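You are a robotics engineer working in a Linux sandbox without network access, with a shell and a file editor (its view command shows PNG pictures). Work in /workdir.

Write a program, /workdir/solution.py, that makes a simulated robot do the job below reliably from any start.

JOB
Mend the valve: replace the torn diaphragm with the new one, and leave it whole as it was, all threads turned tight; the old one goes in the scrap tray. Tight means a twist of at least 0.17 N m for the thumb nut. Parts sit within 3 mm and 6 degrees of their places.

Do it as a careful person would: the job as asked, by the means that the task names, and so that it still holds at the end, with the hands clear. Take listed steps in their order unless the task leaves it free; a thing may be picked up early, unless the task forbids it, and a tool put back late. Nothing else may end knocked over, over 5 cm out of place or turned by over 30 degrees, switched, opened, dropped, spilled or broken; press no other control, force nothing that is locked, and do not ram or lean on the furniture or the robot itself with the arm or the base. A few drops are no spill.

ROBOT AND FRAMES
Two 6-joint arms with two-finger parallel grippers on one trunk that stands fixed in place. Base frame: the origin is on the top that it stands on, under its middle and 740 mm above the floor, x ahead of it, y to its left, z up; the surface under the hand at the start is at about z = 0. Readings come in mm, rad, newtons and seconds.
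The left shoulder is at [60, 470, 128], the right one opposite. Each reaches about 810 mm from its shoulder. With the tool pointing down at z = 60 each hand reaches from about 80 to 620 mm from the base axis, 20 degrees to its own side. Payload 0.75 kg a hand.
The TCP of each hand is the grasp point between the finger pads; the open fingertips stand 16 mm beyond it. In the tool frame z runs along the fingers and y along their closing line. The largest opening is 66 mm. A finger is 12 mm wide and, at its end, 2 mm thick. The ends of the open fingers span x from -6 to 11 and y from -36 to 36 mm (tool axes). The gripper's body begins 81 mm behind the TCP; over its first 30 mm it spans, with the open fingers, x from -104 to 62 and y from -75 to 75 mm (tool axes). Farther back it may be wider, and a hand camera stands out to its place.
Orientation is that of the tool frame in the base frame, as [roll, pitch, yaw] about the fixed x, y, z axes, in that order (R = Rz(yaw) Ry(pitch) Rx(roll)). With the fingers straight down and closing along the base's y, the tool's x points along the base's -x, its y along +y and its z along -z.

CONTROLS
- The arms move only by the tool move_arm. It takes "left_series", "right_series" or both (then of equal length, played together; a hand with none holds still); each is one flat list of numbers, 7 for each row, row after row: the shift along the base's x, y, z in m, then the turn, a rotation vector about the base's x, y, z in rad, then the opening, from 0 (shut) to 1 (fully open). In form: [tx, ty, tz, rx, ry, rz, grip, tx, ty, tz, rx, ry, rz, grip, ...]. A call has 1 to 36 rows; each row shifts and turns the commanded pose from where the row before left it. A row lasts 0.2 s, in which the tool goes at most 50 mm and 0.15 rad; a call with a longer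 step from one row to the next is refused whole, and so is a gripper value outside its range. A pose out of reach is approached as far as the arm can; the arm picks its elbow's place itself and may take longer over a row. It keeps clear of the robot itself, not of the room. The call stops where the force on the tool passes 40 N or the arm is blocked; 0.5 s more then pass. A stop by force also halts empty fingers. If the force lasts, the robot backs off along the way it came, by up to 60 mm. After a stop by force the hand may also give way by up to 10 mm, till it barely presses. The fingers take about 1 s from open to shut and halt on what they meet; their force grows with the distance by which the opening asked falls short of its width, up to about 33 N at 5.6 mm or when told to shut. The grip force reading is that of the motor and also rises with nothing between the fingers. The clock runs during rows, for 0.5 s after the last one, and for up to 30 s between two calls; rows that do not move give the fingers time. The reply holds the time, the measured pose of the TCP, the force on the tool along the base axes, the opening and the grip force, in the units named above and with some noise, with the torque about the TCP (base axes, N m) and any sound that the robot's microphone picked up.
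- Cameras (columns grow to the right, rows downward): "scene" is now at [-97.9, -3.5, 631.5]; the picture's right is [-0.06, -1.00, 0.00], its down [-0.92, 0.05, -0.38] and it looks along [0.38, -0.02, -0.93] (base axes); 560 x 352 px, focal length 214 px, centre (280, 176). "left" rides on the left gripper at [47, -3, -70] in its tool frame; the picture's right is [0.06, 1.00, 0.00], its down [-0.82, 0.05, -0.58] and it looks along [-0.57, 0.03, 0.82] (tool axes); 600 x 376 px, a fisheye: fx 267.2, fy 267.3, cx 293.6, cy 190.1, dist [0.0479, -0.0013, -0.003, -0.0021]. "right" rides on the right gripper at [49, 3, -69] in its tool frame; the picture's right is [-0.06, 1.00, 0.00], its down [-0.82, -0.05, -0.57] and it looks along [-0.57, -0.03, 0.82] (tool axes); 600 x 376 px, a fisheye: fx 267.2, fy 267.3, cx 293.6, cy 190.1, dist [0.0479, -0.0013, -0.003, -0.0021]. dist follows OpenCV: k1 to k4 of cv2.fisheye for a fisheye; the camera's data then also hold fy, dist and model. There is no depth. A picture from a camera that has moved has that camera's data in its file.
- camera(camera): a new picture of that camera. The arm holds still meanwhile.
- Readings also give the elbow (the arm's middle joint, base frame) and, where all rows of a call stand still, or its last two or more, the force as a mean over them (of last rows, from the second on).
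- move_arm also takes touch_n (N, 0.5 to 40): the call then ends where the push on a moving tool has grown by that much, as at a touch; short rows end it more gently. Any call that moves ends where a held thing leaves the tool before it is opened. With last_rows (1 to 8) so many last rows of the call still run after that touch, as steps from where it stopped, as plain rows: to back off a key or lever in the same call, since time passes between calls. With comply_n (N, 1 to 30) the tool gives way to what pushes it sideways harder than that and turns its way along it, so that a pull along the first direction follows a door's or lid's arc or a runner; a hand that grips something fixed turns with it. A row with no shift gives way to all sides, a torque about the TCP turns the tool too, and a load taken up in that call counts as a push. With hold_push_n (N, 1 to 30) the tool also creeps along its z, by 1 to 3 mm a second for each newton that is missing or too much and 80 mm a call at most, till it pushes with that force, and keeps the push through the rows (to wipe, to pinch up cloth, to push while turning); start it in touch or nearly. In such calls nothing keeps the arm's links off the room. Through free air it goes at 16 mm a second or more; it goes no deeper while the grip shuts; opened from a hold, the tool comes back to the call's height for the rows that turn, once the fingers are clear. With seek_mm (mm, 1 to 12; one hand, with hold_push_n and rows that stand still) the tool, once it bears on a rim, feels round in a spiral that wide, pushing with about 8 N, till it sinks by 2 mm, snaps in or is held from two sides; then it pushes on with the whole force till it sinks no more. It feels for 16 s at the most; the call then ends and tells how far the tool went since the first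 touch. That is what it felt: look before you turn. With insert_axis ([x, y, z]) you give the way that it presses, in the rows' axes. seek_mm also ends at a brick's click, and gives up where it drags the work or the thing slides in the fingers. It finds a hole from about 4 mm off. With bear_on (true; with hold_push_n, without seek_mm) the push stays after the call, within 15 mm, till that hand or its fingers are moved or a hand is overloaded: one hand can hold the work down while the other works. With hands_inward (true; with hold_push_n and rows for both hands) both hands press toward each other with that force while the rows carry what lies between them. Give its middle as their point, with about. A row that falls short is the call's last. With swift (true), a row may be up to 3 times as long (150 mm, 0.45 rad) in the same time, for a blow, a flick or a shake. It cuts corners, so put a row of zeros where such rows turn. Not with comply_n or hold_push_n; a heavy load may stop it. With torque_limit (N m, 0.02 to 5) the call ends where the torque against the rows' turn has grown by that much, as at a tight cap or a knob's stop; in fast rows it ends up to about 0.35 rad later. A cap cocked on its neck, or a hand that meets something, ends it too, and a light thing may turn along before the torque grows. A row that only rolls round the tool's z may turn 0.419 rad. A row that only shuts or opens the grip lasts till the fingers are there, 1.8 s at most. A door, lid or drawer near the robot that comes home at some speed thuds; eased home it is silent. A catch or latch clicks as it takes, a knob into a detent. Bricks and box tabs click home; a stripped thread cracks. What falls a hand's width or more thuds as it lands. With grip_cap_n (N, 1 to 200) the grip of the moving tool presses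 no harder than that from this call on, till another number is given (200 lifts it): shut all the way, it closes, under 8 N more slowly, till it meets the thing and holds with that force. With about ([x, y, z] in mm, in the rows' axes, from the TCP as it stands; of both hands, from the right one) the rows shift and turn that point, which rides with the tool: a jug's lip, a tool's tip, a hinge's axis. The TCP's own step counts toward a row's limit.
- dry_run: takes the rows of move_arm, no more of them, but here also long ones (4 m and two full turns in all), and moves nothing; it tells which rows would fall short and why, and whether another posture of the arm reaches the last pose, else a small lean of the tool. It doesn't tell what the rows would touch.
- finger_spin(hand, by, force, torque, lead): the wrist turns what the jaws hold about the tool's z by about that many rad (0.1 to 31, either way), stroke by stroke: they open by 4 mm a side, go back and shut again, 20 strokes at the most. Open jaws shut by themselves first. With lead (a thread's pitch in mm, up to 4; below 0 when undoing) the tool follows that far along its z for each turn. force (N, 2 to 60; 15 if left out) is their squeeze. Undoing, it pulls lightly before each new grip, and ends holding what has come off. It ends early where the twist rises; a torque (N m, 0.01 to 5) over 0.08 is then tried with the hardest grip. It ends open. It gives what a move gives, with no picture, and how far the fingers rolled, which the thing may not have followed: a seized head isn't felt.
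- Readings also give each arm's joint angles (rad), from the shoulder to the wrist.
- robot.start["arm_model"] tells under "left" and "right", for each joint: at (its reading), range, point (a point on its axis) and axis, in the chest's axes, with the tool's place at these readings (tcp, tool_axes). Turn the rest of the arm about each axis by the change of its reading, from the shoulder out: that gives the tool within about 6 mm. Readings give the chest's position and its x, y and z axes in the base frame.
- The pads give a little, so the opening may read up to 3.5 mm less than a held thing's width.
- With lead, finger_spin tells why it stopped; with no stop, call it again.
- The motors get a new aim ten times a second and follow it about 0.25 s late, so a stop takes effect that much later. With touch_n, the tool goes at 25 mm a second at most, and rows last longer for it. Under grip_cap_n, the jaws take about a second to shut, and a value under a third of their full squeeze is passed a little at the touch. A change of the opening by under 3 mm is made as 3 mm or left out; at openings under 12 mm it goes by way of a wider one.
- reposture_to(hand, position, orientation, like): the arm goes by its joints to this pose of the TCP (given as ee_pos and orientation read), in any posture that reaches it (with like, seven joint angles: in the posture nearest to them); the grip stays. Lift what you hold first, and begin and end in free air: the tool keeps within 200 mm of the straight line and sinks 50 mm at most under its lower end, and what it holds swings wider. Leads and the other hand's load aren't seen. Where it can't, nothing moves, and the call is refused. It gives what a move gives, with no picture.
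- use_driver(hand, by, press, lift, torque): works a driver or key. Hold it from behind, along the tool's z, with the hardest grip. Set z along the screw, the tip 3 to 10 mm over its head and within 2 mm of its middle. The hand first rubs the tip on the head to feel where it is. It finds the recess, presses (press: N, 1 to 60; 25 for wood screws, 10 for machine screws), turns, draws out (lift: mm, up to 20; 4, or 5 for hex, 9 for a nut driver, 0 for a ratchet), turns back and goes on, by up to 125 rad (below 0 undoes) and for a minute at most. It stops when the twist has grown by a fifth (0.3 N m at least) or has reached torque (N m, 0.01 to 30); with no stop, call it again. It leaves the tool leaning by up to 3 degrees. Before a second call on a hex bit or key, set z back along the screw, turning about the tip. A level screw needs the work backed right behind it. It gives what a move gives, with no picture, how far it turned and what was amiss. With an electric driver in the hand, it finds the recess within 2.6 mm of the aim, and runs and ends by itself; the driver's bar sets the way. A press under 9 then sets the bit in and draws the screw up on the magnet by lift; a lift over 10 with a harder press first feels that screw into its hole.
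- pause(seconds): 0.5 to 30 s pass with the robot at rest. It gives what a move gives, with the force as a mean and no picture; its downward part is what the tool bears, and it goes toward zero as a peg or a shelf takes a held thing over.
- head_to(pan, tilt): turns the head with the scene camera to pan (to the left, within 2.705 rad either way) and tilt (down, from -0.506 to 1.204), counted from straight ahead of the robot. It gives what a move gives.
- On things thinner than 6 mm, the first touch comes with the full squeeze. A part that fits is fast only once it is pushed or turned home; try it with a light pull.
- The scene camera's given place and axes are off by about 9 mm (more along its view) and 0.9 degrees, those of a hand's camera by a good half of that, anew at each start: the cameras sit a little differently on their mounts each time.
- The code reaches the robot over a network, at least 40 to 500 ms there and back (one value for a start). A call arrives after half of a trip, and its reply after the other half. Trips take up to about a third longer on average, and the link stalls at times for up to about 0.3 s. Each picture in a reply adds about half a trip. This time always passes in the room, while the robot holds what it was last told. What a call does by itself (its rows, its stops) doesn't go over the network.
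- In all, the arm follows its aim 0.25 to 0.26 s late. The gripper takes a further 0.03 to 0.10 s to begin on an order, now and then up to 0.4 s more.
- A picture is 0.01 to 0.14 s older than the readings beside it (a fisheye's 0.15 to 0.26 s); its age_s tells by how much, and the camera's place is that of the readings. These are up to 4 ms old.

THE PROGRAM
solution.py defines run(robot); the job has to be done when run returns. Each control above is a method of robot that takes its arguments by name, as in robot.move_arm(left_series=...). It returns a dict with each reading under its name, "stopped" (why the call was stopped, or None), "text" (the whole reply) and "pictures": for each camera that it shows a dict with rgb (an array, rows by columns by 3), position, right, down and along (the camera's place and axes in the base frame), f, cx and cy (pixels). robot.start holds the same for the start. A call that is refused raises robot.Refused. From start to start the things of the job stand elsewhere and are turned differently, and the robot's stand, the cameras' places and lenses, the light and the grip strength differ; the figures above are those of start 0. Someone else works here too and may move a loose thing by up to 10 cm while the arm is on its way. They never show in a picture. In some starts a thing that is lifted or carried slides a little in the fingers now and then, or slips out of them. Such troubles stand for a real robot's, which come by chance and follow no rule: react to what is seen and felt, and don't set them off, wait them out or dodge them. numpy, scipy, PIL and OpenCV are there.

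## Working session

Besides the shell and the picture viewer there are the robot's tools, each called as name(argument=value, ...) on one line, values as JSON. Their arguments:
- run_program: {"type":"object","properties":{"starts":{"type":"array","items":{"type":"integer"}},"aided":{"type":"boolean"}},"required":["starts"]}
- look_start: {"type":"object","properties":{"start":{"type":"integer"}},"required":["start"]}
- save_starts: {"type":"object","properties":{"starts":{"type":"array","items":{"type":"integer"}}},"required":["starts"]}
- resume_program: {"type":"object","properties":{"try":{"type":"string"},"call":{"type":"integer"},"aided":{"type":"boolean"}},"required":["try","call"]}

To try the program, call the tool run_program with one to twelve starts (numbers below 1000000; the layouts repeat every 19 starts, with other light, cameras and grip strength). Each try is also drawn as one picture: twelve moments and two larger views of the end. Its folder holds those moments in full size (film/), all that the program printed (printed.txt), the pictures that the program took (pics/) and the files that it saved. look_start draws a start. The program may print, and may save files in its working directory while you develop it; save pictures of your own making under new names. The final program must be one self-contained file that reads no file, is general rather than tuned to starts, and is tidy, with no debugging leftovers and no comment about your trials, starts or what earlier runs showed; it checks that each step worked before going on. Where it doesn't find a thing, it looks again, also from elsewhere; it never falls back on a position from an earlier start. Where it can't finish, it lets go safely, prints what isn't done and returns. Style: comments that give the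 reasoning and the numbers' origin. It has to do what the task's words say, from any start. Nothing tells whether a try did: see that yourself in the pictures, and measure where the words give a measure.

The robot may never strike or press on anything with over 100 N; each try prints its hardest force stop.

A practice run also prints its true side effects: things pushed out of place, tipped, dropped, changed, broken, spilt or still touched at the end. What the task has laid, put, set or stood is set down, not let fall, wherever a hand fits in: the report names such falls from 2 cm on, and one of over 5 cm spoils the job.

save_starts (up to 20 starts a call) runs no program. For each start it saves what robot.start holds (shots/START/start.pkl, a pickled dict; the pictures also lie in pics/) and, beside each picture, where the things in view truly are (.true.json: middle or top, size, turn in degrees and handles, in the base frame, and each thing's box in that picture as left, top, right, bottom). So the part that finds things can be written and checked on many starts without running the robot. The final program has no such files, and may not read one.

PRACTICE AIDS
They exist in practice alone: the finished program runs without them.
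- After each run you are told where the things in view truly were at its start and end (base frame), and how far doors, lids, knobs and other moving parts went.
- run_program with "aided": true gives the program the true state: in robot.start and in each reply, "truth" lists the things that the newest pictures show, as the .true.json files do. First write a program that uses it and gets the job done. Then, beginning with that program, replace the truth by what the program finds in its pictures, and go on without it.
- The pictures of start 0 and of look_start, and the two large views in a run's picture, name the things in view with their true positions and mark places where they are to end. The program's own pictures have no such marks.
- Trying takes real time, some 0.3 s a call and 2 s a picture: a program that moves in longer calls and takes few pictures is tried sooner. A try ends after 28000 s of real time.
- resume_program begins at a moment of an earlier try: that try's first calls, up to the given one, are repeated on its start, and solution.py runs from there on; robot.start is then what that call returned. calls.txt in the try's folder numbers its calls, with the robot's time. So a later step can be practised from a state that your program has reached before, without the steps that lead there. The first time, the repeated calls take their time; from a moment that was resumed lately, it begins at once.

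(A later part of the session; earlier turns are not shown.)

```bash
cd /workdir/dev && cat src/50_bench.py
```

```text
# ------------------------------------------------------------------- bench

# The hand behind the fingers, in the tool frame: rail, housing, camera and wrist.
HAND = [block((-30, 30), (-75, 75), (-111, -81)), block((-104, 62), (-40, 40), (-150, -90)),
        block((25, 76), (-25, 25), (-120, -55)), block((-35, 35), (-35, 35), (-235, -111))]
TOP = block((-1000, 1000), (-1000, 1000), (-100, 0))
PINCH = np.array([3.3, 0, 13.5])  # the pads meet at their ends; this is the middle of that patch in the tool frame
PAD_GIVE = 1.35  # the opening reads this much less than what is held
PLAY = 12.0  # the fingers open by this much more than what they go around
ROUND = np.arange(0, 360, 15) * DEG


class Thing:
    def __init__(self, shape, place, landmark=False):
        self.shape, self.place, self.seat = shape, place, place
        self.landmark = landmark  # it is part of the valve now, and so helps to tell where the valve is
        self.lost = False

    @property
    def seated(self):
        return not self.lost and norm((self.place - self.seat)[:3, 3]) < 9

    @property
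    def grip(self):
        """The height and width at which it is taken."""
        if issubclass(self.shape, NewDiaphragm) and tilt_of(self.place) > 100 * DEG:  # only its rim is on offer
            return self.shape.middle, 57.3
        if self.shape is Nut and tilt_of(self.place) > 100 * DEG:  # leaning fingertips need 6 mm under the grip
            return Nut.height / 2, Nut.width
        return self.shape.grip_height, self.shape.width

    def width_in(self, hold):
        return self.shape.height if abs(hold[1, 2]) > 0.7 else self.grip[1]

    def lose(self):
        self.place, self.lost, self.landmark = upright(*self.place[:2, 3], 0, yaw_of(self.place)), True, False

    def found_at(self, place):
        """Note its place, with no tilt if it about stands, and if it is round, with its y axis level."""
        if self.shape is Spring and tilt_of(place) > 100 * DEG:  # its ends are alike
            place = upturned(Spring, place)
        if tilt_of(place) < 4 * DEG:
            place = same_way(upright(*place[:3, 3], yaw_of(place)), self.place, self.shape.period)
        elif not self.shape.period:
            place = pose(place[:3, 3]) @ tipped(np.arctan2(place[1, 2], place[0, 2]), tilt_of(place))
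        self.place, self.lost = place, False


def in_fingers(grip_height, lean=0.0):
    """Where a part is in the tool frame when it is gripped with the fingers at this angle to its axis."""
    return inv(pointing_down((0, 0, grip_height), 0, lean) @ pose(-PINCH))


def leaning(thing, leans):
    """For each of these angles, the two holds that have the fingers at it."""
    return [[in_fingers(thing.grip[0], angle) for angle in {lean, -lean}] for lean in leans]


def by_its_ends(shape):
    return [pose(PINCH, (way * 90 * DEG, 0, 0)) @ pose((0, 0, -shape.height / 2)) for way in (1, -1)]


def upturned(shape, place):
    return place @ pose((0, 0, shape.height), (0, np.pi, 0))


def same_way(place, like, period):
    """The place, turned by whole periods to the heading nearest to that of another."""
    turn = yaw_of(inv(place) @ like)
    return place @ upright(0, 0, 0, turn - wrap(turn, period) if period else turn)


class Bench:
    """What stands where, and how to see it and get to it. The valve as first seen fixes the frame."""

    def __init__(self, robot):
        self.robot = robot
        self.arms = [Arm(robot, "left"), Arm(robot, "right")]
        self.things = []
        self.stand = self.add(Stand, np.eye(4))
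        self.body = None
        self.head_error = 0.0  # by how much the scene camera's given place is too high
        self.working = None  # the arm that is away from its rest

    def add(self, shape, place, landmark=False):
        self.things.append(Thing(shape, place, landmark))
        return self.things[-1]

    def nearest_arm(self, point):
        return min(self.arms, key=lambda arm: norm(arm.shoulder - point))

    # Getting about

    def gaps_around(self, own, ignored):
        """The gaps between some solids, each given with its place, and everything near them."""
        others = [(np.eye(4), TOP)] + [(thing.place, solid) for thing in self.things for solid in thing.shape.solids
                                       if thing not in ignored and not thing.lost]
        corners = np.vstack([apply(place, solid.corners) for place, solid in own])
        gaps = [100.0]
        for there, other in others:
            back = inv(there)
            if other.gap(apply(back, corners)) < 25:
                gaps += [max(other.gap(apply(back @ place, solid.corners)),
                             solid.gap(apply(inv(place) @ there, other.corners))) for place, solid in own]
        return np.array(gaps)

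    def gaps(self, arm, tool, opening, ignored=()):
        """The gaps around the hand and its load at this pose."""
        own = [(tool, solid) for solid in HAND + finger_solids(round(opening))]
        if arm.load and arm.load not in ignored:
            own += [(tool @ arm.hold, solid) for solid in arm.load.shape.solids]
        return self.gaps_around(own, [arm.load, *ignored])

    def best_tool(self, arm, thing, place, hold, turns=ROUND, rise=55, spare=0):
        """Of the tool poses that hold the thing at this place, turned any of these ways, the roomiest.

        Gives its cost too, which is infinite if none will do.
        """
        best, least = None, np.inf
        sunk = max(-corners_of(thing.shape, place)[:, 2].min(), 0)  # the bench is as far off as what lies on it
        for turn in turns:
            tool = place @ upright(0, 0, 0, turn) @ inv(hold)
            cost = 20 * abs(arm.heading(tool) - arm.bearing(tool[:3, 3])) + 3000 * abs(tool[2, 1])  # level jaws
            if cost < least and arm.reaches(tool, spare) and arm.reaches(raised(tool, rise), spare):
                gaps = self.gaps(arm, raised(tool, sunk), min(thing.width_in(hold) + PLAY, WIDEST), [thing])
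                cost += (np.maximum(25 - gaps, 0) ** 2).sum() + 20 * (np.maximum(6 - gaps, 0) ** 2).sum()
                if gaps.min() > -1.5 and cost < least:  # the solids are a little larger than life
                    best, least = tool, cost
        return best, least

    def is_clear(self, arm, start, end):
        return all(self.gaps(arm, tool, max(arm.opening, arm.width)).min() > 12 for tool in arm.path(start, end, 20))

    def crossing(self, arm, start, end):
        """The two poses at the lowest height at which the hand and its load get from one to the other."""
        lowest = max(start[2, 3], end[2, 3])
        if norm((end - start)[:2, 3]) > 30:  # over anything low that may have been moved into the way
            lowest = max(lowest, 35 + (arm.hold[2, 3] if arm.load else TIPS))
        for height in np.arange(lowest, 450, 10):
            ends = [arm.within_reach(at_height(tool, height)) for tool in (start, end)]
            if self.is_clear(arm, *ends):
                return ends
        raise Trouble("there is no clear way for the hand")

    def route(self, arm, target):
        """Up, across and down. A load rises or sinks beside the higher end, so that it has little to fall."""
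        def peril(poses):
            return sum(norm(between(a, b) * (1, 1, 1, 150, 150, 150)) * (a + b)[2, 3] ** 2
                       for a, b in zip(poses, poses[1:]))

        here = arm.tool
        best = [here, *self.crossing(arm, here, target), target]
        low, high = sorted((here, target), key=lambda tool: tool[2, 3])
        if arm.load and (high - low)[2, 3] > 40:
            for aside, angle in itertools.product((55, 85), ROUND[::3]):
                top = pose((aside + arm.load.shape.radius) * np.array([np.cos(angle), np.sin(angle), 0])) @ high
                foot = at_height(top, low[2, 3])
                if peril([low, foot, top, high]) < peril(best) and arm.reaches(top) and self.is_clear(arm, foot, top):
                    with contextlib.suppress(Trouble):
                        best = min(best, [here, *self.crossing(arm, here, foot), *self.crossing(arm, foot, target), target],
                                   key=peril)
        return best

    def travel(self, arm, target):
        if self.working not in (None, arm):
            self.rest(self.working)
        self.working = arm
        arm.recall(arm.posture(target))
        stops = self.route(arm, target)[1:]
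        TRACE("travel", arm.side, target[:3, 3], yaw_of(target) / DEG, "heights", [round(s[2, 3]) for s in stops])
        if stops[-2][2, 3] > target[2, 3] + 30:  # where the reach has drawn the hand in, the end is still upright
            stops.insert(-1, arm.within_reach(raised(target, 20)))
        for stop in stops:
            way = between(arm.tool, stop)
            if (abs(way) > 6 * FINE).any():
                arm.go(stop, 30 if norm(way[:2]) > abs(way[2]) else 15)

    def rest(self, arm):
        self.travel(arm, pointing_down((arm.shoulder[0] + 220, arm.shoulder[1], 330), 0))
        self.working = None

    def free_spots(self, thing, near):
        """Points on the bare bench where a thing could wait: first those with room all round, near ones first."""
        view, step = self.overview(), 5
        grid = np.stack(np.meshgrid(np.arange(-180, 640, step), np.arange(-600, 600, step), 0), -1)[:, :, 0]
        bare = cv2.remap(view.bare.astype(np.uint8), view.pixels(grid).astype(np.float32), None, cv2.INTER_NEAREST)
        bare[[0, -1]], bare[:, [0, -1]] = 0, 0
        for other in self.things:
            for solid in other.shape.solids if other is not thing else ():
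                cells = (apply(other.place, solid.corners) - grid[0, 0])[:, :2] / step
                cv2.fillConvexPoly(bare, cv2.convexHull(cells.round().astype(np.int32)), 0)
        room = (cv2.distanceTransform(bare, cv2.DIST_L2, 5) * step - thing.shape.radius)[::4, ::4]
        for least, most in ((38, np.inf), (22, 38), (10, 22)):
            yield from sorted(grid[::4, ::4][(least < room) & (room <= most)], key=lambda p: norm(p - near))[:80]

    # Looking

    def overview(self):
        view = View(self.robot.camera(camera="scene")["pictures"]["scene"])
        view.pose = raised(view.pose, -self.head_error)
        return view

    def overviews(self):
        """Pictures from the head, with the arms out of the way: straight ahead first, then from elsewhere."""
        if self.working:
            self.rest(self.working)
        for pan, tilt in ((0, 1.1), (0.6, 1.0), (-0.6, 1.0), (0, 0.8), (0, 1.2)):
            self.robot.head_to(pan=pan, tilt=tilt)
            yield self.overview()

    def views_over(self, arm, point, distance=200):
        """Hand camera pictures of a point from three sides."""
        for yaw in arm.bearing(point) + np.array([-55, 0, 55]) * DEG:
            # The fingers leave free what lies within 35 degrees of straight under the camera.
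            back = 0.38 * distance - 20
            tool = pointing_down(point + (-back * np.cos(yaw), -back * np.sin(yaw), distance), yaw)
            try:
                tool = self.crossing(arm, tool, tool)[0]
            except Trouble:
                continue
            if norm((tool[:3, 3] - arm.shoulder)[:2]) > 150:
                self.travel(arm, tool)
                yield self.look(arm)

    def views_around(self, thing, point):
        """Close, slanting pictures of a point from up to three sides where nothing is in between."""
        arm, chosen = self.nearest_arm(point), []
        arm.opening, point = WIDEST, point + (0, 0, thing.shape.middle)
        for leans, farther, turn in itertools.product(((15,), (35, 0), (-30,)), (1, 1.4, 1.9), ROUND[::2]):
            for lean in leans:
                # The ray 25 degrees off the fingers' direction passes clear of their tips.
                ray = farther * (130 + 1.2 * thing.shape.radius) * np.array([-0.42, 0, 0.91])
                tool = pointing_down(point, arm.bearing(point) + turn, lean * DEG) @ pose(-arm.mount[:3, 3] - ray)
                eye = apply(tool, arm.mount[:3, 3])
                side = (eye - point) / norm(ray)
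                if (len(chosen) < 3 and all(norm(side - other) > 0.55 for other, _ in chosen) and arm.reaches(tool)
                        and self.first_met(eye, point[None])[0][0] > 0.93 and self.is_clear(arm, tool, raised(tool, 60))):
                    chosen.append((side, tool))
        for tool in sorted((tool for _, tool in chosen), key=arm.heading):
            self.travel(arm, tool)
            yield self.look(arm)

    def first_met(self, eye, points, swollen=None):
        """How far (0 to 1) each line from the eye to a point gets, and the shape that it ends on.

        The swollen shape counts as larger by the 1.5 % of its distance to which its place in a picture is known.
        """
        ways, shapes = [np.ones(len(points))], [None]
        for thing in self.things:
            back = inv(thing.place)
            margin = 0.015 * norm(apply(back, eye)) * (thing.shape is swollen)
            for solid in () if thing.lost else thing.shape.solids:
                ways.append(solid.entry(apply(back, eye), apply(back, points), margin))
                shapes.append(thing.shape)
        return np.min(ways, 0), [shapes[index] for index in np.argmin(ways, 0)]

    def veil(self, view, sought):
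        """Tell the view what may stand in front of the sought things."""
        back = inv(view.pose)
        view.hiding = view.fingers + [(back @ thing.place, solid) for thing in self.things
                                      if thing not in sought and not thing.lost for solid in thing.shape.solids]
        return view

    def look(self, arm, at_load=True):
        """A hand camera picture. If it shows enough of the valve, the arm learns from it where it is."""
        landmarks = [thing for thing in self.things if thing.landmark]
        view, here = self.veil(arm.look(), landmarks), self.body.place
        valve = Assembly([(thing.shape, inv(here) @ thing.place) for thing in landmarks])
        count = len(visible_outline(view, valve, here))
        if count > 85 and norm(view.pose[:3, 3] - here[:3, 3]) < 380:
            spread = np.array([2, 2, 2, 0.01, 0.01, 0.01]) * (1 if len(arm.fixes) > 2 else 3)
            place, share = best_first(fit([view], valve, guess, spread)
                                      for guess in (here, search(view, valve, here, 12)))[0]
            TRACE("aim", arm.side, dg(between(arm.tool, here @ inv(place) @ arm.tool)), share, count)
            if share > 0.55:
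                arm.learn(here @ inv(place) @ arm.tool)
                view.pose = arm.tool @ arm.mount
        if arm.load and at_load:
            self.check_hold(arm, view)
        KEEP("view", view.pose, arm.mount, arm.width, [(t.shape.__name__, t.place) for t in self.things])
        return view

    def check_hold(self, arm, view):
        """Measure how the load sits in the fingers: they centre it sideways, but it may slide or pivot."""
        outside, view.pose, view.hiding = view.pose, arm.mount, view.fingers
        shape, spread = arm.load.shape, (3, 1, 3, 0.02, 0.04, 0.02)
        if issubclass(shape, NewDiaphragm):  # all of it looks as squashed as the part between the pads
            shape = Assembly([(shape, np.diag([1, min((arm.width + PAD_GIVE) / arm.load.grip[1], 1), 1, 1]))])
        hold, share = fit([view], shape, arm.hold, spread)
        if share < 0.6:
            pivots = [0] if shape is Spring else np.arange(-0.6, 0.7, 0.2)  # a coil's vague outline fits at any
            guesses = [pose(PINCH + (x, 0, z), (0, pivot, 0)) @ pose(-PINCH) @ arm.hold
                       for x in (-5, 0, 5) for z in (-5, 0, 5, 10) for pivot in pivots]
            hold, share = best_first([(hold, share + 0.25)] + [fit([view], shape, guess, spread) for guess in guesses])[0]
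        TRACE("hold", arm.load.shape.name, dg(between(arm.hold, hold)), share, hold[:3, 3], TRUE(arm.load))
        if share >= 0.6:
            arm.hold = hold
        view.pose, arm.load.place = outside, arm.tool @ arm.hold

    def measure(self, view, thing):
        """Renew a thing's place from a picture, if it still lies about where and how it did."""
        shape = thing.shape
        self.veil(view, [thing])
        yaws = np.arange(-12, 13, 4) * DEG if shape.period else (0.0,)
        spread = (6, 6, 0.5 if shape is Spring else 2, 0.02, 0.02, 0.1)  # a coil's size tells its distance badly
        place, share = best_first(fit([view], shape, guess, spread)
                                  for guess in (thing.place, search(view, shape, thing.place, 20, yaws)))[0]
        TRACE("measure", shape.name, dg(between(thing.place, place)), share, place[:3, 3], TRUE(thing))
        found = share > 0.5 and abs((place - thing.place)[2, 3]) < 8
        if found and shape is Nut:  # an upturned one looks much the same from above
            found = fit([view], Nut, upturned(Nut, at_height(place, thing.place[2, 3])), spread)[1] < share + 0.03
        if found:
            thing.found_at(place)
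        return found

    def spot(self, view, thing):
        """Look anywhere in a picture for a thing that stands on the bench and has no like."""
        place = best_of(sightings(self.veil(view, [thing]), thing.shape, 8), 0.7)
        if place is not None:
            thing.found_at(at_height(place, 0))
            TRACE("spot", thing.shape.name, place[:3, 3])
        return place is not None

    # Searching for a part that has been dropped or moved

    def patches(self, view, thing):
        """Where patches of a thing's colour and size show, and how likely each is to be it (up to 1)."""
        shape, eye, found = thing.shape, view.pose[:3, 3], []
        view.hiding, mask = view.fingers, view.classes[shape.colour] > 0.5
        points = view.on_level(np.argwhere(mask)[:, ::-1], 0)
        ways, met = self.first_met(eye, points, shape)
        points = eye + ways[:, None] * (points - eye)
        behind = np.zeros((*mask.shape, 3))
        behind[mask] = points
        # The leaflet's drawings, the other nuts and the solenoid's band have the parts' colours too.
        mask[mask] = (np.array([other not in (Leaflet, shape) for other in met], bool)
                      & (points[:, 2] < 105) & view.clear(apply(inv(view.pose), points)))
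        rows, columns = np.indices(mask.shape)
        for blob in blobs(mask, 8)[:40]:
            point, (column, row) = np.median(behind[blob[:, 1], blob[:, 0]], axis=0), blob.mean(0)
            radii = np.hypot(columns - column, rows - row) * norm(point - eye) / view.focal[0] / shape.radius
            away = norm(point - thing.place[:3, 3])
            if away < 500:
                likeness = mask[radii < 0.9].mean() - mask[abs(radii - 1.75) < 0.25].mean()
                # The pipes' ribbed unions look like the spring, and nothing stays lying on them.
                on_pipe = Body.pipes.gap(apply(inv(self.body.place), [point])) < 3
                if likeness > 0.3:
                    found.append((point, likeness - away / 500 - 0.4 * on_pipe))
        return best_first(found)

    def may_lie(self, thing, place):
        """Whether a thing there would be in its seat, or would rest on something without being in it."""
        if norm((place - thing.seat)[:3, 3]) < 25 and tilt_of(place) < 45 * DEG:
            return True
        return abs(self.gaps_around([(place, solid) for solid in thing.shape.solids], [thing, self.stand]).min()) < 5.5

    def ways_to_lie(self, thing, views, point):
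        """Each way in which the thing may lie near a point, and how well that fits the pictures."""
        shape = thing.shape
        seen = [(view, patch) for view in views for patch, _ in self.patches(view, thing)
                if norm(view.pixels(patch) - view.pixels(point)) < 80]
        seen = seen[:6] or [(view, point) for view in views]
        for view in views:
            self.veil(view, [thing])
        # Lying flat is the rule, so leaning on something has to fit distinctly better.
        for tilt, give, doubt in [(tilt * DEG, 0.002, 0) for tilt in shape.rests] + [(tilt, 0.3, 0.15)
                                                                                     for tilt in ROUND[1:12:2]]:
            spread, fits = (8, 8, 2 + 20 * give, give, give, 0.3), []
            for (view, patch), yaw in itertools.product(seen, ROUND[::2]):
                guess, ray = tipped(yaw, tilt) @ pose((0, 0, -shape.middle)), view.pose[:3, 3] - patch
                guess = pose(patch - ray / ray[2] * corners_of(shape, guess)[:, 2].min()) @ guess
                fits.append(fit([view], shape, guess, spread, (12, 8, 5, 3)))
            for guess, _ in best_first(fits)[:8]:
                place = fit(views, shape, guess, spread)[0]
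                if self.may_lie(thing, place):
                    # The arm's pose is good to 2 mm only, so in the end each picture judges by itself.
                    shares = [fit([view], shape, place, (2, 2, 2, 0.01, 0.01, 0.02))[1] for view in views]
                    yield place, (np.mean(shares) + np.median(shares)) / 2 - doubt

    def examine(self, thing, point):
        """Look closely at a point; if the thing is there, note how it lies."""
        fits = best_first(self.ways_to_lie(thing, list(self.views_around(thing, point)), point))
        TRACE("examine", thing.shape.name, point.round(), [(round(tilt_of(p) / DEG), round(s, 2)) for p, s in fits[:1] + [f for f in fits if abs(tilt_of(f[0]) - tilt_of(fits[0][0])) > 0.3][:1]])
        place = best_of(fits, 0.55)
        if place is not None:
            thing.found_at(place)
            TRACE("   is", thing.place[:3, 2], TRUE(thing))
        return place is not None

    def search_views(self, last):
        """Sets of pictures: with a hand from over a place, from the head, and with a hand from all round."""
        def from_over(point):
            arm = self.nearest_arm(point)
            arm.opening = WIDEST
            return self.views_over(arm, point)

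        yield from_over(last)
        yield self.overviews()
        for out in SIDES:
            yield from_over(last + 130 * out)

    def find(self, thing):
        """Look for a lost part; after each set of pictures, examine the likeliest patches so far."""
        patches, examined = [], []
        for views in self.search_views(thing.place[:3, 3]):
            patches = best_first(patches + [patch for view in views for patch in self.patches(view, thing)])
            for least in (-np.inf, 0.3, 0.5):
                point = best_of([new for new in patches if all(norm(new[0] - old) > 25 for old in examined)], least)
                if point is None:
                    break
                if self.examine(thing, point):
                    return
                examined.append(point)
        raise Trouble(f"the {thing.shape.name} is nowhere to be seen")
```

```bash
cd /workdir/dev && cat src/60_handling.py
```

```text
# ---------------------------------------------------------------- handling

ROOMY = 3000  # a tool pose costs less than this if nothing but the top under the part is within some 10 mm


class Handler(Bench):
    """Taking parts, putting them by, and putting them into their seats."""

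    @property
    def arm(self):
        """The arm that works on the valve."""
        return self.nearest_arm(self.body.place[:3, 3])

    def carrier(self, thing, places, arms, choices):
        """The arm and the hold, from the first choice of holds that has room, for a thing at all these places."""
        plans = []
        for holds in choices:
            for arm, hold in itertools.product(arms, holds):  # 12 mm of reach to spare, as no grip is quite as planned
                costs = [self.best_tool(arm, thing, place, hold, spare=12)[1] for place in places]
                plans.append((np.mean(costs) + 300 * (arm is not self.arm), arm, hold))
            cost, arm, hold = min(plans, key=lambda plan: plan[0])
            if cost < ROOMY:
                break
        TRACE("carrier", arm.side, tilt_of(hold) / DEG, cost)
        return (arm, hold) if cost < np.inf else None

    def reach_for(self, arm, thing, hold):
        """Bring the open fingers over a thing and look again; give the pose that grips it."""
        arm.opening = min(thing.width_in(hold) + PLAY, WIDEST)
        for _ in range(3):
            expected = thing.place
            tool, _ = self.best_tool(arm, thing, expected, hold)
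            if tool is None:
                break
            pinch = apply(tool, PINCH)
            self.travel(arm, backed(tool, corners_of(thing.shape, expected)[:, 2].max() + 18 - pinch[2]))
            view = self.look(arm)
            if not (thing.seated or self.measure(view, thing)):
                break
            middle = (0, 0, apply(inv(expected), pinch)[2])
            if norm(apply(thing.place - expected, middle)) < 8:
                return pose(apply(thing.place - expected, middle)) @ tool
        thing.lose()
        raise Trouble(f"the {thing.shape.name} is not where it was")

    def close_on(self, arm, thing, tool):
        """Go down around a thing and shut the fingers on it."""
        arm.settle(backed(tool, (arm.tool - tool)[2, 3]), 3 * FINE)
        arm.go(raised(tool, 1), 8)
        arm.settle(tool, 1.5 * FINE)
        hold = inv(arm.tool) @ (thing.place if thing.shape.period else same_way(thing.place, arm.tool, 0))
        hold = pose((0, -apply(inv(arm.tool) @ tool, PINCH)[1], 0)) @ hold  # the fingers centre it
        width = arm.grip(0)
        TRACE("closed", thing.shape.name, arm.width, arm.read("wrist_force"), dg(between(arm.tool, tool)))
        if not 0.65 * thing.width_in(hold) < width < thing.width_in(hold) + 3:  # rubber gives by a quarter
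            raise Trouble(f"the fingers did not get hold of the {thing.shape.name}")
        arm.load, arm.hold, thing.landmark = thing, hold, False

    def let_go(self, arm):
        """Open the fingers and rise clear of what they held."""
        top = corners_of(arm.load.shape, arm.load.place)[:, 2].max() if arm.load else arm.tool[2, 3]
        away, arm.load = raised if arm.load else backed, None
        arm.grip(arm.opening or min(arm.width + PLAY, WIDEST))
        arm.go(arm.within_reach(away(arm.tool, top + 25 - apply(arm.tool, PINCH)[2])), 10)

    def take(self, thing, arm, hold):
        self.close_on(arm, thing, self.reach_for(arm, thing, hold))
        arm.go((raised if thing.seated else backed)(arm.tool, 35), 5)  # a stray part may lie under something
        self.look(arm)

    def park(self, arm):
        """Set the load down on the bench, as nearly upright as the hand's lean allows."""
        thing = arm.load
        lean = np.pi - tilt_of(arm.hold)
        near = 0.5 * thing.place[:3, 3] + 0.35 * self.body.place[:3, 3] + 0.15 * self.arm.shoulder
        for spot in self.free_spots(thing, near):
            spot = upright(*spot, yaw_of(thing.place))
            # The bonnet keeps its heading, so that the wrist can bring it back the same way round.
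            turns = (0.0,) if thing.shape.period and lean < 10 * DEG else ROUND
            tool, cost = self.best_tool(arm, thing, spot, self.footing(arm), turns, 80)
            if cost < ROOMY and self.arm.reaches(pointing_down(spot[:3, 3] + (0, 0, 100), self.arm.bearing(spot[:3, 3]))):
                break
        else:
            raise Trouble(f"there is no room for the {thing.shape.name} on the bench")
        spot = tool @ self.footing(arm)
        self.travel(arm, raised(tool, 20))
        self.look(arm)
        self.set_down(arm, spot)
        thing.found_at(upright(*thing.place[:2, 3], 0, yaw_of(thing.place)))
        if lean > MOST_LEAN + 20 * DEG or not self.measure(self.look(arm), thing):
            thing.lose()

    @staticmethod
    def footing(arm):
        """The level frame under the load's lowest point as it will be set down, in the tool frame."""
        lean = np.arctan2(-arm.hold[0, 2], abs(arm.hold[1, 2]) - arm.hold[2, 2])  # none if held by its ends
        tool = pointing_down((0, 0, 0), 0, np.clip(lean, -MOST_LEAN, MOST_LEAN))
        place = tool @ arm.hold
        return inv(tool) @ upright(*place[:2, 3], corners_of(arm.load.shape, place)[:, 2].min(), yaw_of(place))

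    def set_down(self, arm, spot):
        arm.settle(raised(spot, 8) @ inv(self.footing(arm)), 3 * FINE)
        height = (arm.tool @ self.footing(arm) - spot)[2, 3]
        # The load may have slid up between the fingers, so go on till it bears or they would.
        arm.lower(height - 4, max(apply(arm.tool, PINCH)[2] - spot[2, 3], height + 7))
        self.let_go(arm)

    def rearrange(self, thing):
        """Move a part that lies badly, with whichever hand can. Each time rights it by twice the hand's lean."""
        least = max(tilt_of(thing.place) - MOST_LEAN, 0)
        choices = leaning(thing, least + np.arange(0, 85, 7) * DEG)
        if thing.shape in (Nut, Spring):  # what has rolled against something leaves no room for a finger there
            choices.append(by_its_ends(thing.shape))
        plan = self.carrier(thing, [thing.place], self.arms, choices)
        if not plan:
            raise Trouble(f"neither hand can get at the {thing.shape.name}")
        self.take(thing, *plan)
        self.park(plan[0])

    def fetch(self, thing, destination=None):
        """Get a part into a hand, wherever and however it lies; give that arm.

        Given a destination, either arm may do, leaning as far as it must to reach both ends.
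        """
        if self.working and self.working.load is thing:
            return self.working
        for _ in range(6):
            if thing.lost:
                self.find(thing)
            if destination is None:
                plan = self.carrier(thing, [thing.place], [self.arm], leaning(thing, [0.0]))
            else:
                plan = self.carrier(thing, [thing.place, destination], self.arms, leaning(thing, np.arange(0, 41, 8) * DEG))
            if plan:
                self.take(thing, *plan)
                return plan[0]
            self.rearrange(thing)
        raise Trouble(f"the {thing.shape.name} does not come to stand upright")

    def carrying(self, arm, place, turns=ROUND):
        """The tool pose that has the load at a place."""
        tool, _ = self.best_tool(arm, arm.load, place, arm.hold, turns, 35)
        if tool is None:
            name = arm.load.shape.name
            self.park(arm)
            raise Trouble(f"the hand could not bring the {name} to its place as it held it")
        return tool

    def mate(self, arm, seat, depth, turns=ROUND):
        """Lower the load onto its seat, which it enters depth mm higher up, and let go of it there."""
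        thing = arm.load
        tool = self.carrying(arm, seat, turns)
        seat = tool @ arm.hold

        def height():
            return thing.place[2, 3] - seat[2, 3]

        def check_aim():
            if norm((thing.place - seat)[:2, 3]) > 5.5:
                raise Trouble(f"the {thing.shape.name} is beside its place")

        # From a little farther on, the camera sees the load and its seat apart.
        self.travel(arm, arm.within_reach(raised(tool @ pose((-15, 0, 0)), depth + 20)))
        self.look(arm)
        arm.go(raised(seat, depth + 8) @ inv(arm.hold), 10)
        arm.settle(raised(seat, depth + 3) @ inv(arm.hold), tries=6)
        arm.settle(raised(seat, depth + 3) @ inv(arm.hold), 2.5 * FINE)
        arm.lower(height() - depth - 2, height() - depth + 4)
        TRACE("MOUTH", thing.shape.name, dg(between(seat, thing.place)), TRUE(thing))
        if height() > depth - 3:  # the fits have only about 1 mm of play, so it may bear on the rim
            arm.play([STILL] * 2, hold_push_n=5, seek_mm=4, insert_axis=[0, 0, -1])
        elif depth > 10:
            arm.go(raised(seat, 5) @ inv(arm.hold), 3)
        check_aim()
        arm.lower(height() - 2, height() + 2)
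        TRACE("SEAT", dg(between(seat, thing.place)), arm.read("wrist_force"), TRUE(thing))
        if height() > 2.5:
            self.look(arm)  # it may have slid up between the fingers instead
        check_aim()
        if height() > 2.5:
            raise Trouble(f"the {thing.shape.name} did not go into its place")
        self.let_go(arm)
        thing.place = seat
        if not self.measure(self.look(arm), thing) or norm((thing.place - seat)[:2, 3]) > 4:
            thing.lose()
            raise Trouble(f"the {thing.shape.name} did not stay in its place")
```

```bash
cd /workdir/dev && cat src/70_job.py; cat dbg.py x2.py x4.py build.sh final.py
```

```text
# --------------------------------------------------------------------- job

RECESS = 6.0  # its depth, which is the diaphragm's thickness
THREAD = 6.0  # a nut rises by this much, 1 mm a turn, and then rests loose on the stud's plain end
NEARLY_OFF = NUT_SEAT + THREAD - 1.2  # pictures give a nut's height to 1 mm
STROKE = 44 * DEG  # to either side; farther round, a finger would meet the solenoid
TIGHT = 0.17
TWIST_MARGIN = 0.05  # a reading of the twist is good to 0.02 N m
NUDGE = 3 * DEG  # once a nut bears, each degree takes about 0.015 N m more


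class Job(Handler):
    def __init__(self, robot):
        super().__init__(robot)
        self.idle_twists = []  # as read while a nut runs free: the wrist's own friction

    def survey(self):
        """Get the arms out of the picture and find the valve, the leaflet, the tray and the new diaphragm."""
        for arm in self.arms:
            arm.go(arm.within_reach(at_height(arm.tool, 340)))  # well over the leaflet, which is 265 mm high
            self.rest(arm)
        for view in self.overviews():
            place = best_of(sightings(view, Valve(), NUT_SEAT, (20, 20, 15, 0.01, 0.01, 0.1)), 0.55)
            if place is not None:
                break
        else:
            raise Trouble("the valve is nowhere to be seen")
        self.head_error = place[2, 3]
        place = upright(*place[:2, 3], 0, yaw_of(place))
        TRACE("valve", place[:3, 3], yaw_of(place) / DEG, self.head_error)
        self.body = self.add(Body, place, True)
        self.bonnet = self.add(Bonnet, raised(place, BODY_TOP), True)
        self.nuts = [self.add(Nut, place @ upright(x, y, NUT_SEAT), True) for x, y in STUDS]
        self.spring = self.add(Spring, raised(place, BODY_TOP))
        self.torn = self.add(TornDiaphragm, raised(place, BODY_TOP - RECESS))
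        self.new, self.tray = self.add(NewDiaphragm, self.torn.seat), self.add(Tray, place)
        leaflet = None
        for thing in (self.new, self.tray):
            thing.lose()
        for view in self.overviews():
            unseen = [thing for thing in (self.new, self.tray) if thing.lost and not self.spot(view, thing)]
            if leaflet is None:
                leaflet = best_of(leaflet_sightings(view), 0.6)
            if leaflet is not None and not unseen:
                break
        if leaflet is not None:
            self.add(Leaflet, upright(*leaflet[:2, 3], 0, yaw_of(leaflet)))
            TRACE("leaflet", (leaflet @ pose((96.5, 0, 0)))[:3, 3])
        for arm in sorted(self.arms, key=lambda arm: arm is self.arm):
            self.calibrate(arm)
        self.stand.place = pose(np.mean([arm.stand_error[:3] for arm in self.arms], 0) * (1, 1, 0))

    def calibrate(self, arm):
        """Find how the hand camera sits, from the fingers, and then the arm's errors, from the valve."""
        best = 0.0
        for yaw in np.array([-70, 70, 0]) * DEG * np.sign(arm.shoulder[1]):
            self.travel(arm, pointing_down((arm.shoulder[0] + 220, arm.shoulder[1], 200), yaw, -0.3))
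            shots = [(width, arm.look()) for width in map(arm.grip, (20, 50))]
            mount, share = mount_from_fingers(shots, arm.given_mount)
            TRACE("mount", arm.side, dg(between(arm.given_mount, mount)), share)
            if share > best:
                arm.mount, best = mount, share
            if best > 0.9:
                break
        here = self.body.place
        arm.opening = WIDEST
        for view in self.views_over(arm, here[:3, 3]):
            if not arm.fixes:
                view.hiding = view.fingers
                place = best_of(sightings(view, Valve(), NUT_SEAT, (10, 10, 10, 0.06, 0.06, 0.06)), 0.55)
                if place is not None:
                    arm.learn(here @ inv(same_way(place, here, Bonnet.period)) @ arm.tool)
        TRACE("calibrated", arm.joint_error / DEG, arm.stand_error[:3], dg(arm.local_error))
        if not arm.fixes:
            raise Trouble(f"the {arm.side} hand's camera does not show the valve")

    # Turning the nuts

    def heading(self, nut):
        """The hand's heading in mid stroke, and how far it can turn to either side of that."""
        inward = self.body.place[:3, 3] - nut.seat[:3, 3]
        middle = np.arctan2(inward[1], inward[0])
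        roll = wrap(self.arm.posture(pointing_down(nut.seat[:3, 3], middle))[5])
        least, most = max(-STROKE, -MOST_ROLL - roll), min(STROKE, MOST_ROLL - roll)
        return middle + (most + least) / 2, (most - least) / 2

    def on_nut(self, nut, turn=0.0):
        """The tool pose on a nut; its axis is set so that the nut is amid the pads in mid stroke."""
        middle = upright(*nut.place[:3, 3], self.heading(nut)[0]) @ inv(in_fingers(Nut.grip_height))
        return middle @ pose(turn=(0, 0, -turn))

    def straddle(self, nut):
        """Bring the open fingers down around a nut, in mid stroke, where they have the most room."""
        arm = self.arm
        arm.opening, nut.landmark = Nut.width + 16, False
        self.travel(arm, raised(self.on_nut(nut), 25))
        self.gauge(nut)
        arm.settle(raised(self.on_nut(nut), 16), 3 * FINE)
        arm.go(raised(self.on_nut(nut), 1), 8)
        arm.opening = Nut.width + 8

    def gauge(self, nut):
        """Look where a nut on its stud is; give its height over its seat, which is good to 1 mm."""
        view = self.veil(self.look(self.arm), [nut, self.body])
        place, share = best_first(fit([view], Nut, raised(nut.place, by), (1.5, 1.5, 1.5, 0.003, 0.003, 0.003))
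                                  for by in (0, -3, 3))[0]
        TRACE("gauge", (nut.place - nut.seat)[:3, 3], (place - nut.seat)[:3, 3], share, TRUE(nut))
        if share < 0.35:
            nut.lose()
            raise Trouble("a nut is not on its stud")
        nut.place = pose(place[:3, 3])
        return place[2, 3] - NUT_SEAT

    def clasp(self, nut, turn):
        """Get the open fingers to the beginning of a stroke; they shut with the next move."""
        arm, tool, tolerance = self.arm, self.on_nut(nut, turn), FINE * (1.8, 1.8, 1, 2, 2, 2)
        if (abs(between(arm.tool, tool)) > 2 * tolerance).any():
            arm.settle(tool, tolerance)
        if norm(between(arm.tool, tool)[:3]) > 4:
            raise Trouble("the fingers do not get around a nut")
        arm.opening = 0

    def twist(self, nut):
        """The torque about the gripped nut's axis against a clockwise turn, with the wrist's friction in it."""
        arm = self.arm
        if abs(arm.width - Nut.width) > 4 or norm(between(arm.tool, self.on_nut(nut))[:3]) > 8:
            raise Trouble("the fingers came off a nut")
        return (arm.read("wrist_torque") + np.cross((arm.tool - nut.place)[:3, 3] / 1000, arm.read("wrist_force")))[2]

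    def stroke(self, nut, way, step=0.41, **options):
        """Grip the nut and turn it anticlockwise (way 1) or clockwise (-1); give how far, and whether it jammed."""
        arm, reach = self.arm, way * self.heading(nut)[1]
        self.clasp(nut, -reach)
        start = yaw_of(arm.tool)
        stopped = arm.roll(2 * reach, step, **options)
        turned, twist = wrap(yaw_of(arm.tool) - start), self.twist(nut)
        TRACE(" stroke", nut.place[2, 3], turned / DEG, (inv(arm.tool) @ nut.place)[:3, 3], arm.width, arm.read("wrist_force"), twist, TRUE(nut)[:38])
        if way < 0 and not stopped:
            self.idle_twists.append(twist)
        nut.place = at_height(nut.place, np.clip(nut.place[2, 3] + turned / (2 * np.pi), NUT_SEAT, NUT_SEAT + THREAD))
        return turned if stopped else 2 * reach, stopped

    def back_stroke(self, turned):
        self.arm.opening = Nut.width + 8
        self.arm.roll(-turned)

    def strokes(self, nut):
        """Count off the strokes for the whole thread and four turns more, with a look before every eighth."""
        for done in range(int(np.pi * (THREAD + 4) / self.heading(nut)[1])):
            if done % 8 == 0:
                self.arm.play([STILL])
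                self.gauge(nut)
            yield done

    def comes_off(self, nut):
        """Pull lightly at the gripped nut, and lift it off its stud if it is free."""
        arm, rows = self.arm, 0
        hold = inv(arm.tool) @ same_way(nut.place, arm.tool, 0)
        for more in (4, 2, 2):  # a thread holds the hand back by 2 N for each mm
            arm.play([2 * UP] * more + [STILL])
            rows += more
            TRACE("  pull", arm.read("wrist_force"), (arm.tool @ hold)[2, 3])
            if arm.read("wrist_force")[2] < -12:
                arm.play([-rows * UP] * 2)
                return False
        arm.load, arm.hold = nut, pose((0, -hold[1, 3], 0)) @ hold
        arm.play([3 * UP] * 3 + [STILL])
        self.look(arm)
        return True

    def unscrew(self, nut):
        """Turn a nut off its stud. Gripped anew, a loose one jams, so each of the last strokes ends with a pull."""
        self.straddle(nut)
        for done in self.strokes(nut):
            if done == 0 and nut.place[2, 3] > NEARLY_OFF:
                self.clasp(nut, 0)
                self.arm.grip(0)
                if self.comes_off(nut):
                    return
                self.back_stroke(0)
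            turned, _ = self.stroke(nut, 1)
            if nut.place[2, 3] > NEARLY_OFF and self.comes_off(nut):
                return
            self.back_stroke(turned)
        raise Trouble("a nut does not come off")

    # The steps. Each can be begun again from wherever a mishap has left its part.

    def remove(self, thing):
        if thing.shape is Nut and thing.seated and not self.arm.load:
            self.unscrew(thing)
        self.park(self.fetch(thing))
        if thing.lost:
            self.find(thing)

    def find_tray(self, arm):
        last = self.tray.place[:3, 3]
        views = itertools.chain([self.overview()], self.views_over(arm, last, 150), self.overviews())
        if not any(self.spot(view, self.tray) for view in views):
            raise Trouble("the scrap tray is nowhere to be seen")
        return raised(self.tray.place, Tray.floor)

    def scrap(self, torn):
        arm = self.fetch(torn, self.find_tray(self.working or self.arm))
        tool = self.carrying(arm, raised(self.tray.place, Tray.floor))
        spot = tool @ self.footing(arm)
        self.travel(arm, raised(tool, 35))
        if not self.measure(self.look(arm), self.tray):
            raise Trouble("the scrap tray is not where it was")
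        self.set_down(arm, upright(*raised(self.tray.place, Tray.floor)[:3, 3], yaw_of(spot)))
        torn.found_at(upright(*torn.place[:2, 3], Tray.floor))
        if not self.measure(self.look(arm), torn) or abs(inv(self.tray.place) @ torn.place)[:2, 3].max() > 28:
            torn.lose()
            raise Trouble("the torn diaphragm is not in the tray")

    def fit_diaphragm(self, new):
        if not any(arm.load for arm in self.arms) and tilt_of(new.place) == 0:
            self.spot(self.overview(), new)
        self.mate(self.fetch(new, new.seat), new.seat, RECESS)
        new.landmark = True

    def fit_spring(self, spring):
        self.mate(self.fetch(spring), at_height(self.new.place, BODY_TOP), NewDiaphragm.height - RECESS)

    def fit_bonnet(self, bonnet):
        self.mate(self.fetch(bonnet), bonnet.seat, STUD_TOP - BODY_TOP, (0.0,))
        bonnet.landmark = True

    def fit_nut(self, nut):
        """Set a nut on its stud and run it down till it bears."""
        arm, seat, jams = self.arm, raised(nut.seat, THREAD), 0
        if arm.load or not nut.seated:
            self.fetch(nut)
            self.mate(arm, seat, STUD_TOP - seat[2, 3], [self.heading(nut)[0] - yaw_of(seat @ inv(arm.hold))])
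        self.straddle(nut)
        for _ in self.strokes(nut):
            # A stop takes effect 0.25 s late, so the last turn is a slow one.
            step, limit = (0.08, 0.12) if nut.place[2, 3] < NUT_SEAT + 1.3 else (0.41, 0.25)
            turned, jammed = self.stroke(nut, -1, step, torque_limit=limit)
            self.back_stroke(turned)
            jams += bool(jammed)
            if jammed and (self.gauge(nut) < 1.5 or jams > 3):
                break
        self.leave(nut)

    def tighten(self, nut):
        """Turn a nut on in small steps till it has twice taken the twist.

        The pads slide on the knurl at about 0.2 N m, but bite at least once in every 45 degrees.
        """
        arm, reach, twists = self.arm, self.heading(nut)[1], [0.0, 0.0]
        steps = int(2 * reach / NUDGE)
        self.straddle(nut)
        for done in range(12 * steps):
            if done % steps == 0:
                arm.grip(Nut.width + 8)
                self.gauge(nut)
                self.clasp(nut, reach)
            arm.roll(-NUDGE)
            twists = sorted(twists + [self.twist(nut) - np.median(self.idle_twists)])[-2:]
            TRACE("  nudge", self.twist(nut), (inv(arm.tool) @ nut.place)[0, 3], arm.width, arm.read("wrist_force"), TRUE(nut)[:38])
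            if twists[0] > TIGHT + TWIST_MARGIN:
                break
        TRACE("WRUNG", np.array(twists), done, np.median(self.idle_twists))
        self.leave(nut)
        if twists[0] < TIGHT:
            raise Trouble("a nut does not get tight")

    def leave(self, nut):
        """Let go of a nut and see that it is down; one that is not has to come off again."""
        self.let_go(self.arm)
        if self.gauge(nut) > 2:
            self.unscrew(nut)
            raise Trouble("a nut did not run down its thread")
        nut.place, nut.landmark = nut.seat, True

    def steps(self):
        def each_nut(words, step):
            return [(f"{words} nut {number}", step, nut) for number, nut in enumerate(self.nuts, 1)]

        return [*each_nut("take off", self.remove),
                ("lift off the bonnet", self.remove, self.bonnet),
                ("take out the spring", self.remove, self.spring),
                ("put the torn diaphragm in the scrap tray", self.scrap, self.torn),
                ("put in the new diaphragm", self.fit_diaphragm, self.new),
                ("put back the spring", self.fit_spring, self.spring),
                ("put back the bonnet", self.fit_bonnet, self.bonnet),
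                *each_nut("screw on", self.fit_nut),
                *each_nut("tighten", self.tighten)]

    def persist(self, step, thing):
        """Do a step; after a mishap, get the hand clear and begin it again."""
        for tries_left in reversed(range(7)):
            try:
                if thing.lost:
                    self.find(thing)
                return step(thing)
            except Trouble as trouble:
                if not tries_left:
                    raise
                print(f"Trying again: {trouble}.")
                TRACE("TROUBLE", trouble)
                self.back_off()

    def back_off(self):
        arm = self.working
        with contextlib.suppress(Trouble):
            if arm and arm.load:
                arm.go(arm.within_reach(raised(arm.tool, 25)), 5)
            elif arm:
                self.let_go(arm)

    def withdraw(self):
        """Put down whatever is still held, and take the hand away."""
        arm = self.working
        if arm and arm.load:
            with contextlib.suppress(Trouble):
                self.park(arm)
        if arm:
            with contextlib.suppress(Trouble):
                if arm.load:
                    arm.lower(0, arm.tool[2, 3])
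                if arm.opening == 0:
                    self.let_go(arm)
                self.rest(arm)


def run(robot):
    job, undone = Job(robot), ["all of the job"]
    try:
        job.survey()
        undone = [words for words, _, _ in job.steps()]
        for _, step, thing in job.steps():
            job.persist(step, thing)
            undone.pop(0)
        print("The valve is mended.")
    except (Trouble, robot.Refused) as trouble:
        print(f"Giving up: {trouble}. Not done: {', '.join(undone)}.")
    job.withdraw()

# ---- development only
import pickle, sys, time
np.set_printoptions(precision=2,suppress=True,linewidth=220)
def dg(t): return np.r_[t[:3],t[3:]/DEG]
_tf=open('trace.txt','w'); _lf=open('log.pkl','wb'); _n=[0,0.0]
def TRACE(*a):
    print(f'[{_n[0]} {_n[1]:.0f}s]',*[round(float(x),3) if isinstance(x,(float,np.floating)) else x for x in a],file=_tf,flush=True)
def _small(r):
    if not isinstance(r,dict) or 'job' in r: return r
    r={k:v for k,v in r.items() if k!='text'}
    if r.get('pictures'): r['pictures']={c:{**d,'rgb':cv2.imencode('.jpg',d['rgb'][...,::-1],[cv2.IMWRITE_JPEG_QUALITY,96,cv2.IMWRITE_JPEG_SAMPLING_FACTOR,cv2.IMWRITE_JPEG_SAMPLING_FACTOR_444])[1]} for c,d in r['pictures'].items()}
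    return r
def KEEP(*a):
    if _lf.tell()<38e6: pickle.dump((_n[0],)+tuple(map(_small,a)),_lf); _lf.flush()
class Spy:
    def __init__(s,r): s._r=r; s.start=r.start; s.Refused=r.Refused; s.truth=r.start.get('truth'); KEEP('start',{},r.start)
    def __getattr__(s,k):
        f=getattr(s._r,k)
        def g(**kw):
            if _n[0]>MOST_CALLS: raise RuntimeError('too many calls')
            r=f(**kw); _n[0]+=1; _n[1]=r.get('t',_n[1]); KEEP(k,kw,r)
            if r.get('truth'): s.truth=r['truth']
            ex={a:b for a,b in r.items() if not a.startswith(('left','right','chest','head','stops so','stopped in')) and a not in('text','t','truth','pictures','taken') and b}
            if ex: TRACE('   reply',k,ex)
            return r
        return g
_J=[None]
def TRUE(thing):
    job=_J[0]; T=job.robot.truth or []; off=job.__dict__.get('offset',np.zeros(3)); c=apply(thing.place,(0,0,thing.shape.height/2))+off
    T=[t for t in T if thing.shape.name in t['name'] and 'centre' in t]
    if not T: return ''
    t=min(T,key=lambda t:norm(t['centre']-c)); return f"TRUE {np.array(t['centre']).astype(int)} yaw {t['yaw']} tilt {t['tilt']} mine {c.round(1)}"
def freeze(job):
    ids={id(t):('T',i) for i,t in enumerate(job.things)}; ids.update({id(a):('A',i) for i,a in enumerate(job.arms)})
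    def enc(v):
        if id(v) in ids: return ('@ref',)+ids[id(v)]
        if isinstance(v,type): return ('@cls',v.__name__)
        if isinstance(v,list): return [enc(x) for x in v]
        return v
    d=lambda o:{k:enc(v) for k,v in o.__dict__.items() if k not in('robot','reading')}
    return dict(job=d(job),arms=[d(a) for a in job.arms],things=[d(t) for t in job.things])
def thaw(job,S):
    things=[Thing(None,None) for _ in S['things']]; arms=job.arms
    def dec(v):
        if isinstance(v,tuple) and len(v) and isinstance(v[0],str) and v[0]=='@ref': return (things if v[1]=='T' else arms)[v[2]]
        if isinstance(v,tuple) and len(v) and isinstance(v[0],str) and v[0]=='@cls': return globals()[v[1]]
        if isinstance(v,list): return [dec(x) for x in v]
        return v
    for o,d in zip([job]+arms+things,[S['job']]+S['arms']+S['things']): o.__dict__.update({k:dec(v) for k,v in d.items()})
    job.stand=things[0]
RESUME=None; MOST_CALLS=2400; OpenBody=Body
def devrun(robot,steps):
    if RESUME:
        fake=dict(position=[0,0,0],right=[1,0,0],down=[0,1,0],along=[0,0,1],f=1,cx=0,cy=0,rgb=np.full((40,40,3),99,np.uint8))
        robot.start['pictures']=dict(left=fake,right=fake)
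    robot=Spy(robot); job=_J[0]=Job(robot); first=0
    if RESUME:
        import base64,zlib
        first,_n[0],S=pickle.loads(zlib.decompress(base64.b64decode(RESUME))); thaw(job,S)
    try:
        for k in range(first,99):
            KEEP('state',k,freeze(job))
            if k==0:
                job.survey()
                if robot.start.get('truth'):
                    b=[t for t in robot.start['truth'] if 'bonnet' in t['name']][0]; job.offset=(b['centre']-job.body.place[:3,3])*(1,1,0); TRACE('offset',job.offset)
                continue
            S=steps(job)
            if k>len(S): break
            TRACE('=== STEP',k,S[k-1][0],'cpu',time.process_time()); job.persist(*S[k-1][1:])
        print('ALL DONE'); TRACE('=== END')
    except Exception as e:
        import traceback; TRACE(traceback.format_exc()); print('FAILED in step',k,repr(e))
        if not isinstance(e,Trouble): return
    job.withdraw()
def run(robot): devrun(robot,lambda job:job.steps())

# induced drops
_play=Arm.play; _rng=[None]; _pick={}; _left=[99]; PDROP=0.012
def play2(self,twists,**options):
    if _rng[0] is None: _rng[0]=np.random.default_rng(int(abs(self.given_mount[0,3])*1e4)+SEED)
    if self.load and not options:
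        here=self.load.place[:3,3]; p0=_pick.setdefault(id(self.load),here)
        for i,t in enumerate(twists):
            here=here+t[:3]
            if norm(t[:3])>2.5 and norm(here-p0)>25 and _rng[0].random()<PDROP and _left[0]>0:
                _left[0]-=1
                rows=[np.r_[u[:3]/1000,u[3:],0] for u in twists[:i+1]]; rows[-1][6]=min(1,(self.width+10)/WIDEST)
                for u in twists[:i+1]: self.commanded_axis = apply(pose(turn=u[3:]), self.commanded_axis)
                self.note(self.robot.move_arm(**{f"{self.side}_series": np.concatenate(rows).tolist()}))
                TRACE('INDUCED',self.load.shape.name,here)
                return _play(self,[np.r_[0,0,10,0,0,0]]*0+[STILL]*3)
    elif not self.load: _pick.clear()
    return _play(self,twists,**options)
Arm.play=play2; SEED=0
def run(robot): devrun(robot,lambda job:job.steps())
#!/bin/bash
# build.sh extra-files... : development build of solution.py
cd /workdir/dev; cat src/*.py dbg.py "$@" > ../solution.py; python3 -m py_compile ../solution.py; rm -rf ../__pycache__
# final.py: writes the tidy solution.py (no TRACE / KEEP lines)
import glob,re,ast
s=''.join(open(f).read() for f in sorted(glob.glob('/workdir/dev/src/*.py')))
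s=''.join(l for l in s.splitlines(True) if not re.match(r'\s*(TRACE|KEEP)\(',l)).rstrip()+'\n'
assert not re.search(r'TRACE|KEEP|TRUE\(|dg\(',s); ast.parse(s)
open('/workdir/solution.py','w').write(s)
L=s.splitlines(); print(len(L),'lines; long:',[i+1 for i,l in enumerate(L) if len(l)>120])
```

```bash
cd /workdir/dev && ./build.sh x2.py && tail -3 ../solution.py && df -h /workdir | tail -1
```

```text
        if not isinstance(e,Trouble): return
    job.withdraw()
def run(robot): devrun(robot,lambda job:job.steps())
/dev/vda        252G  2.4G   79G   3% /
```

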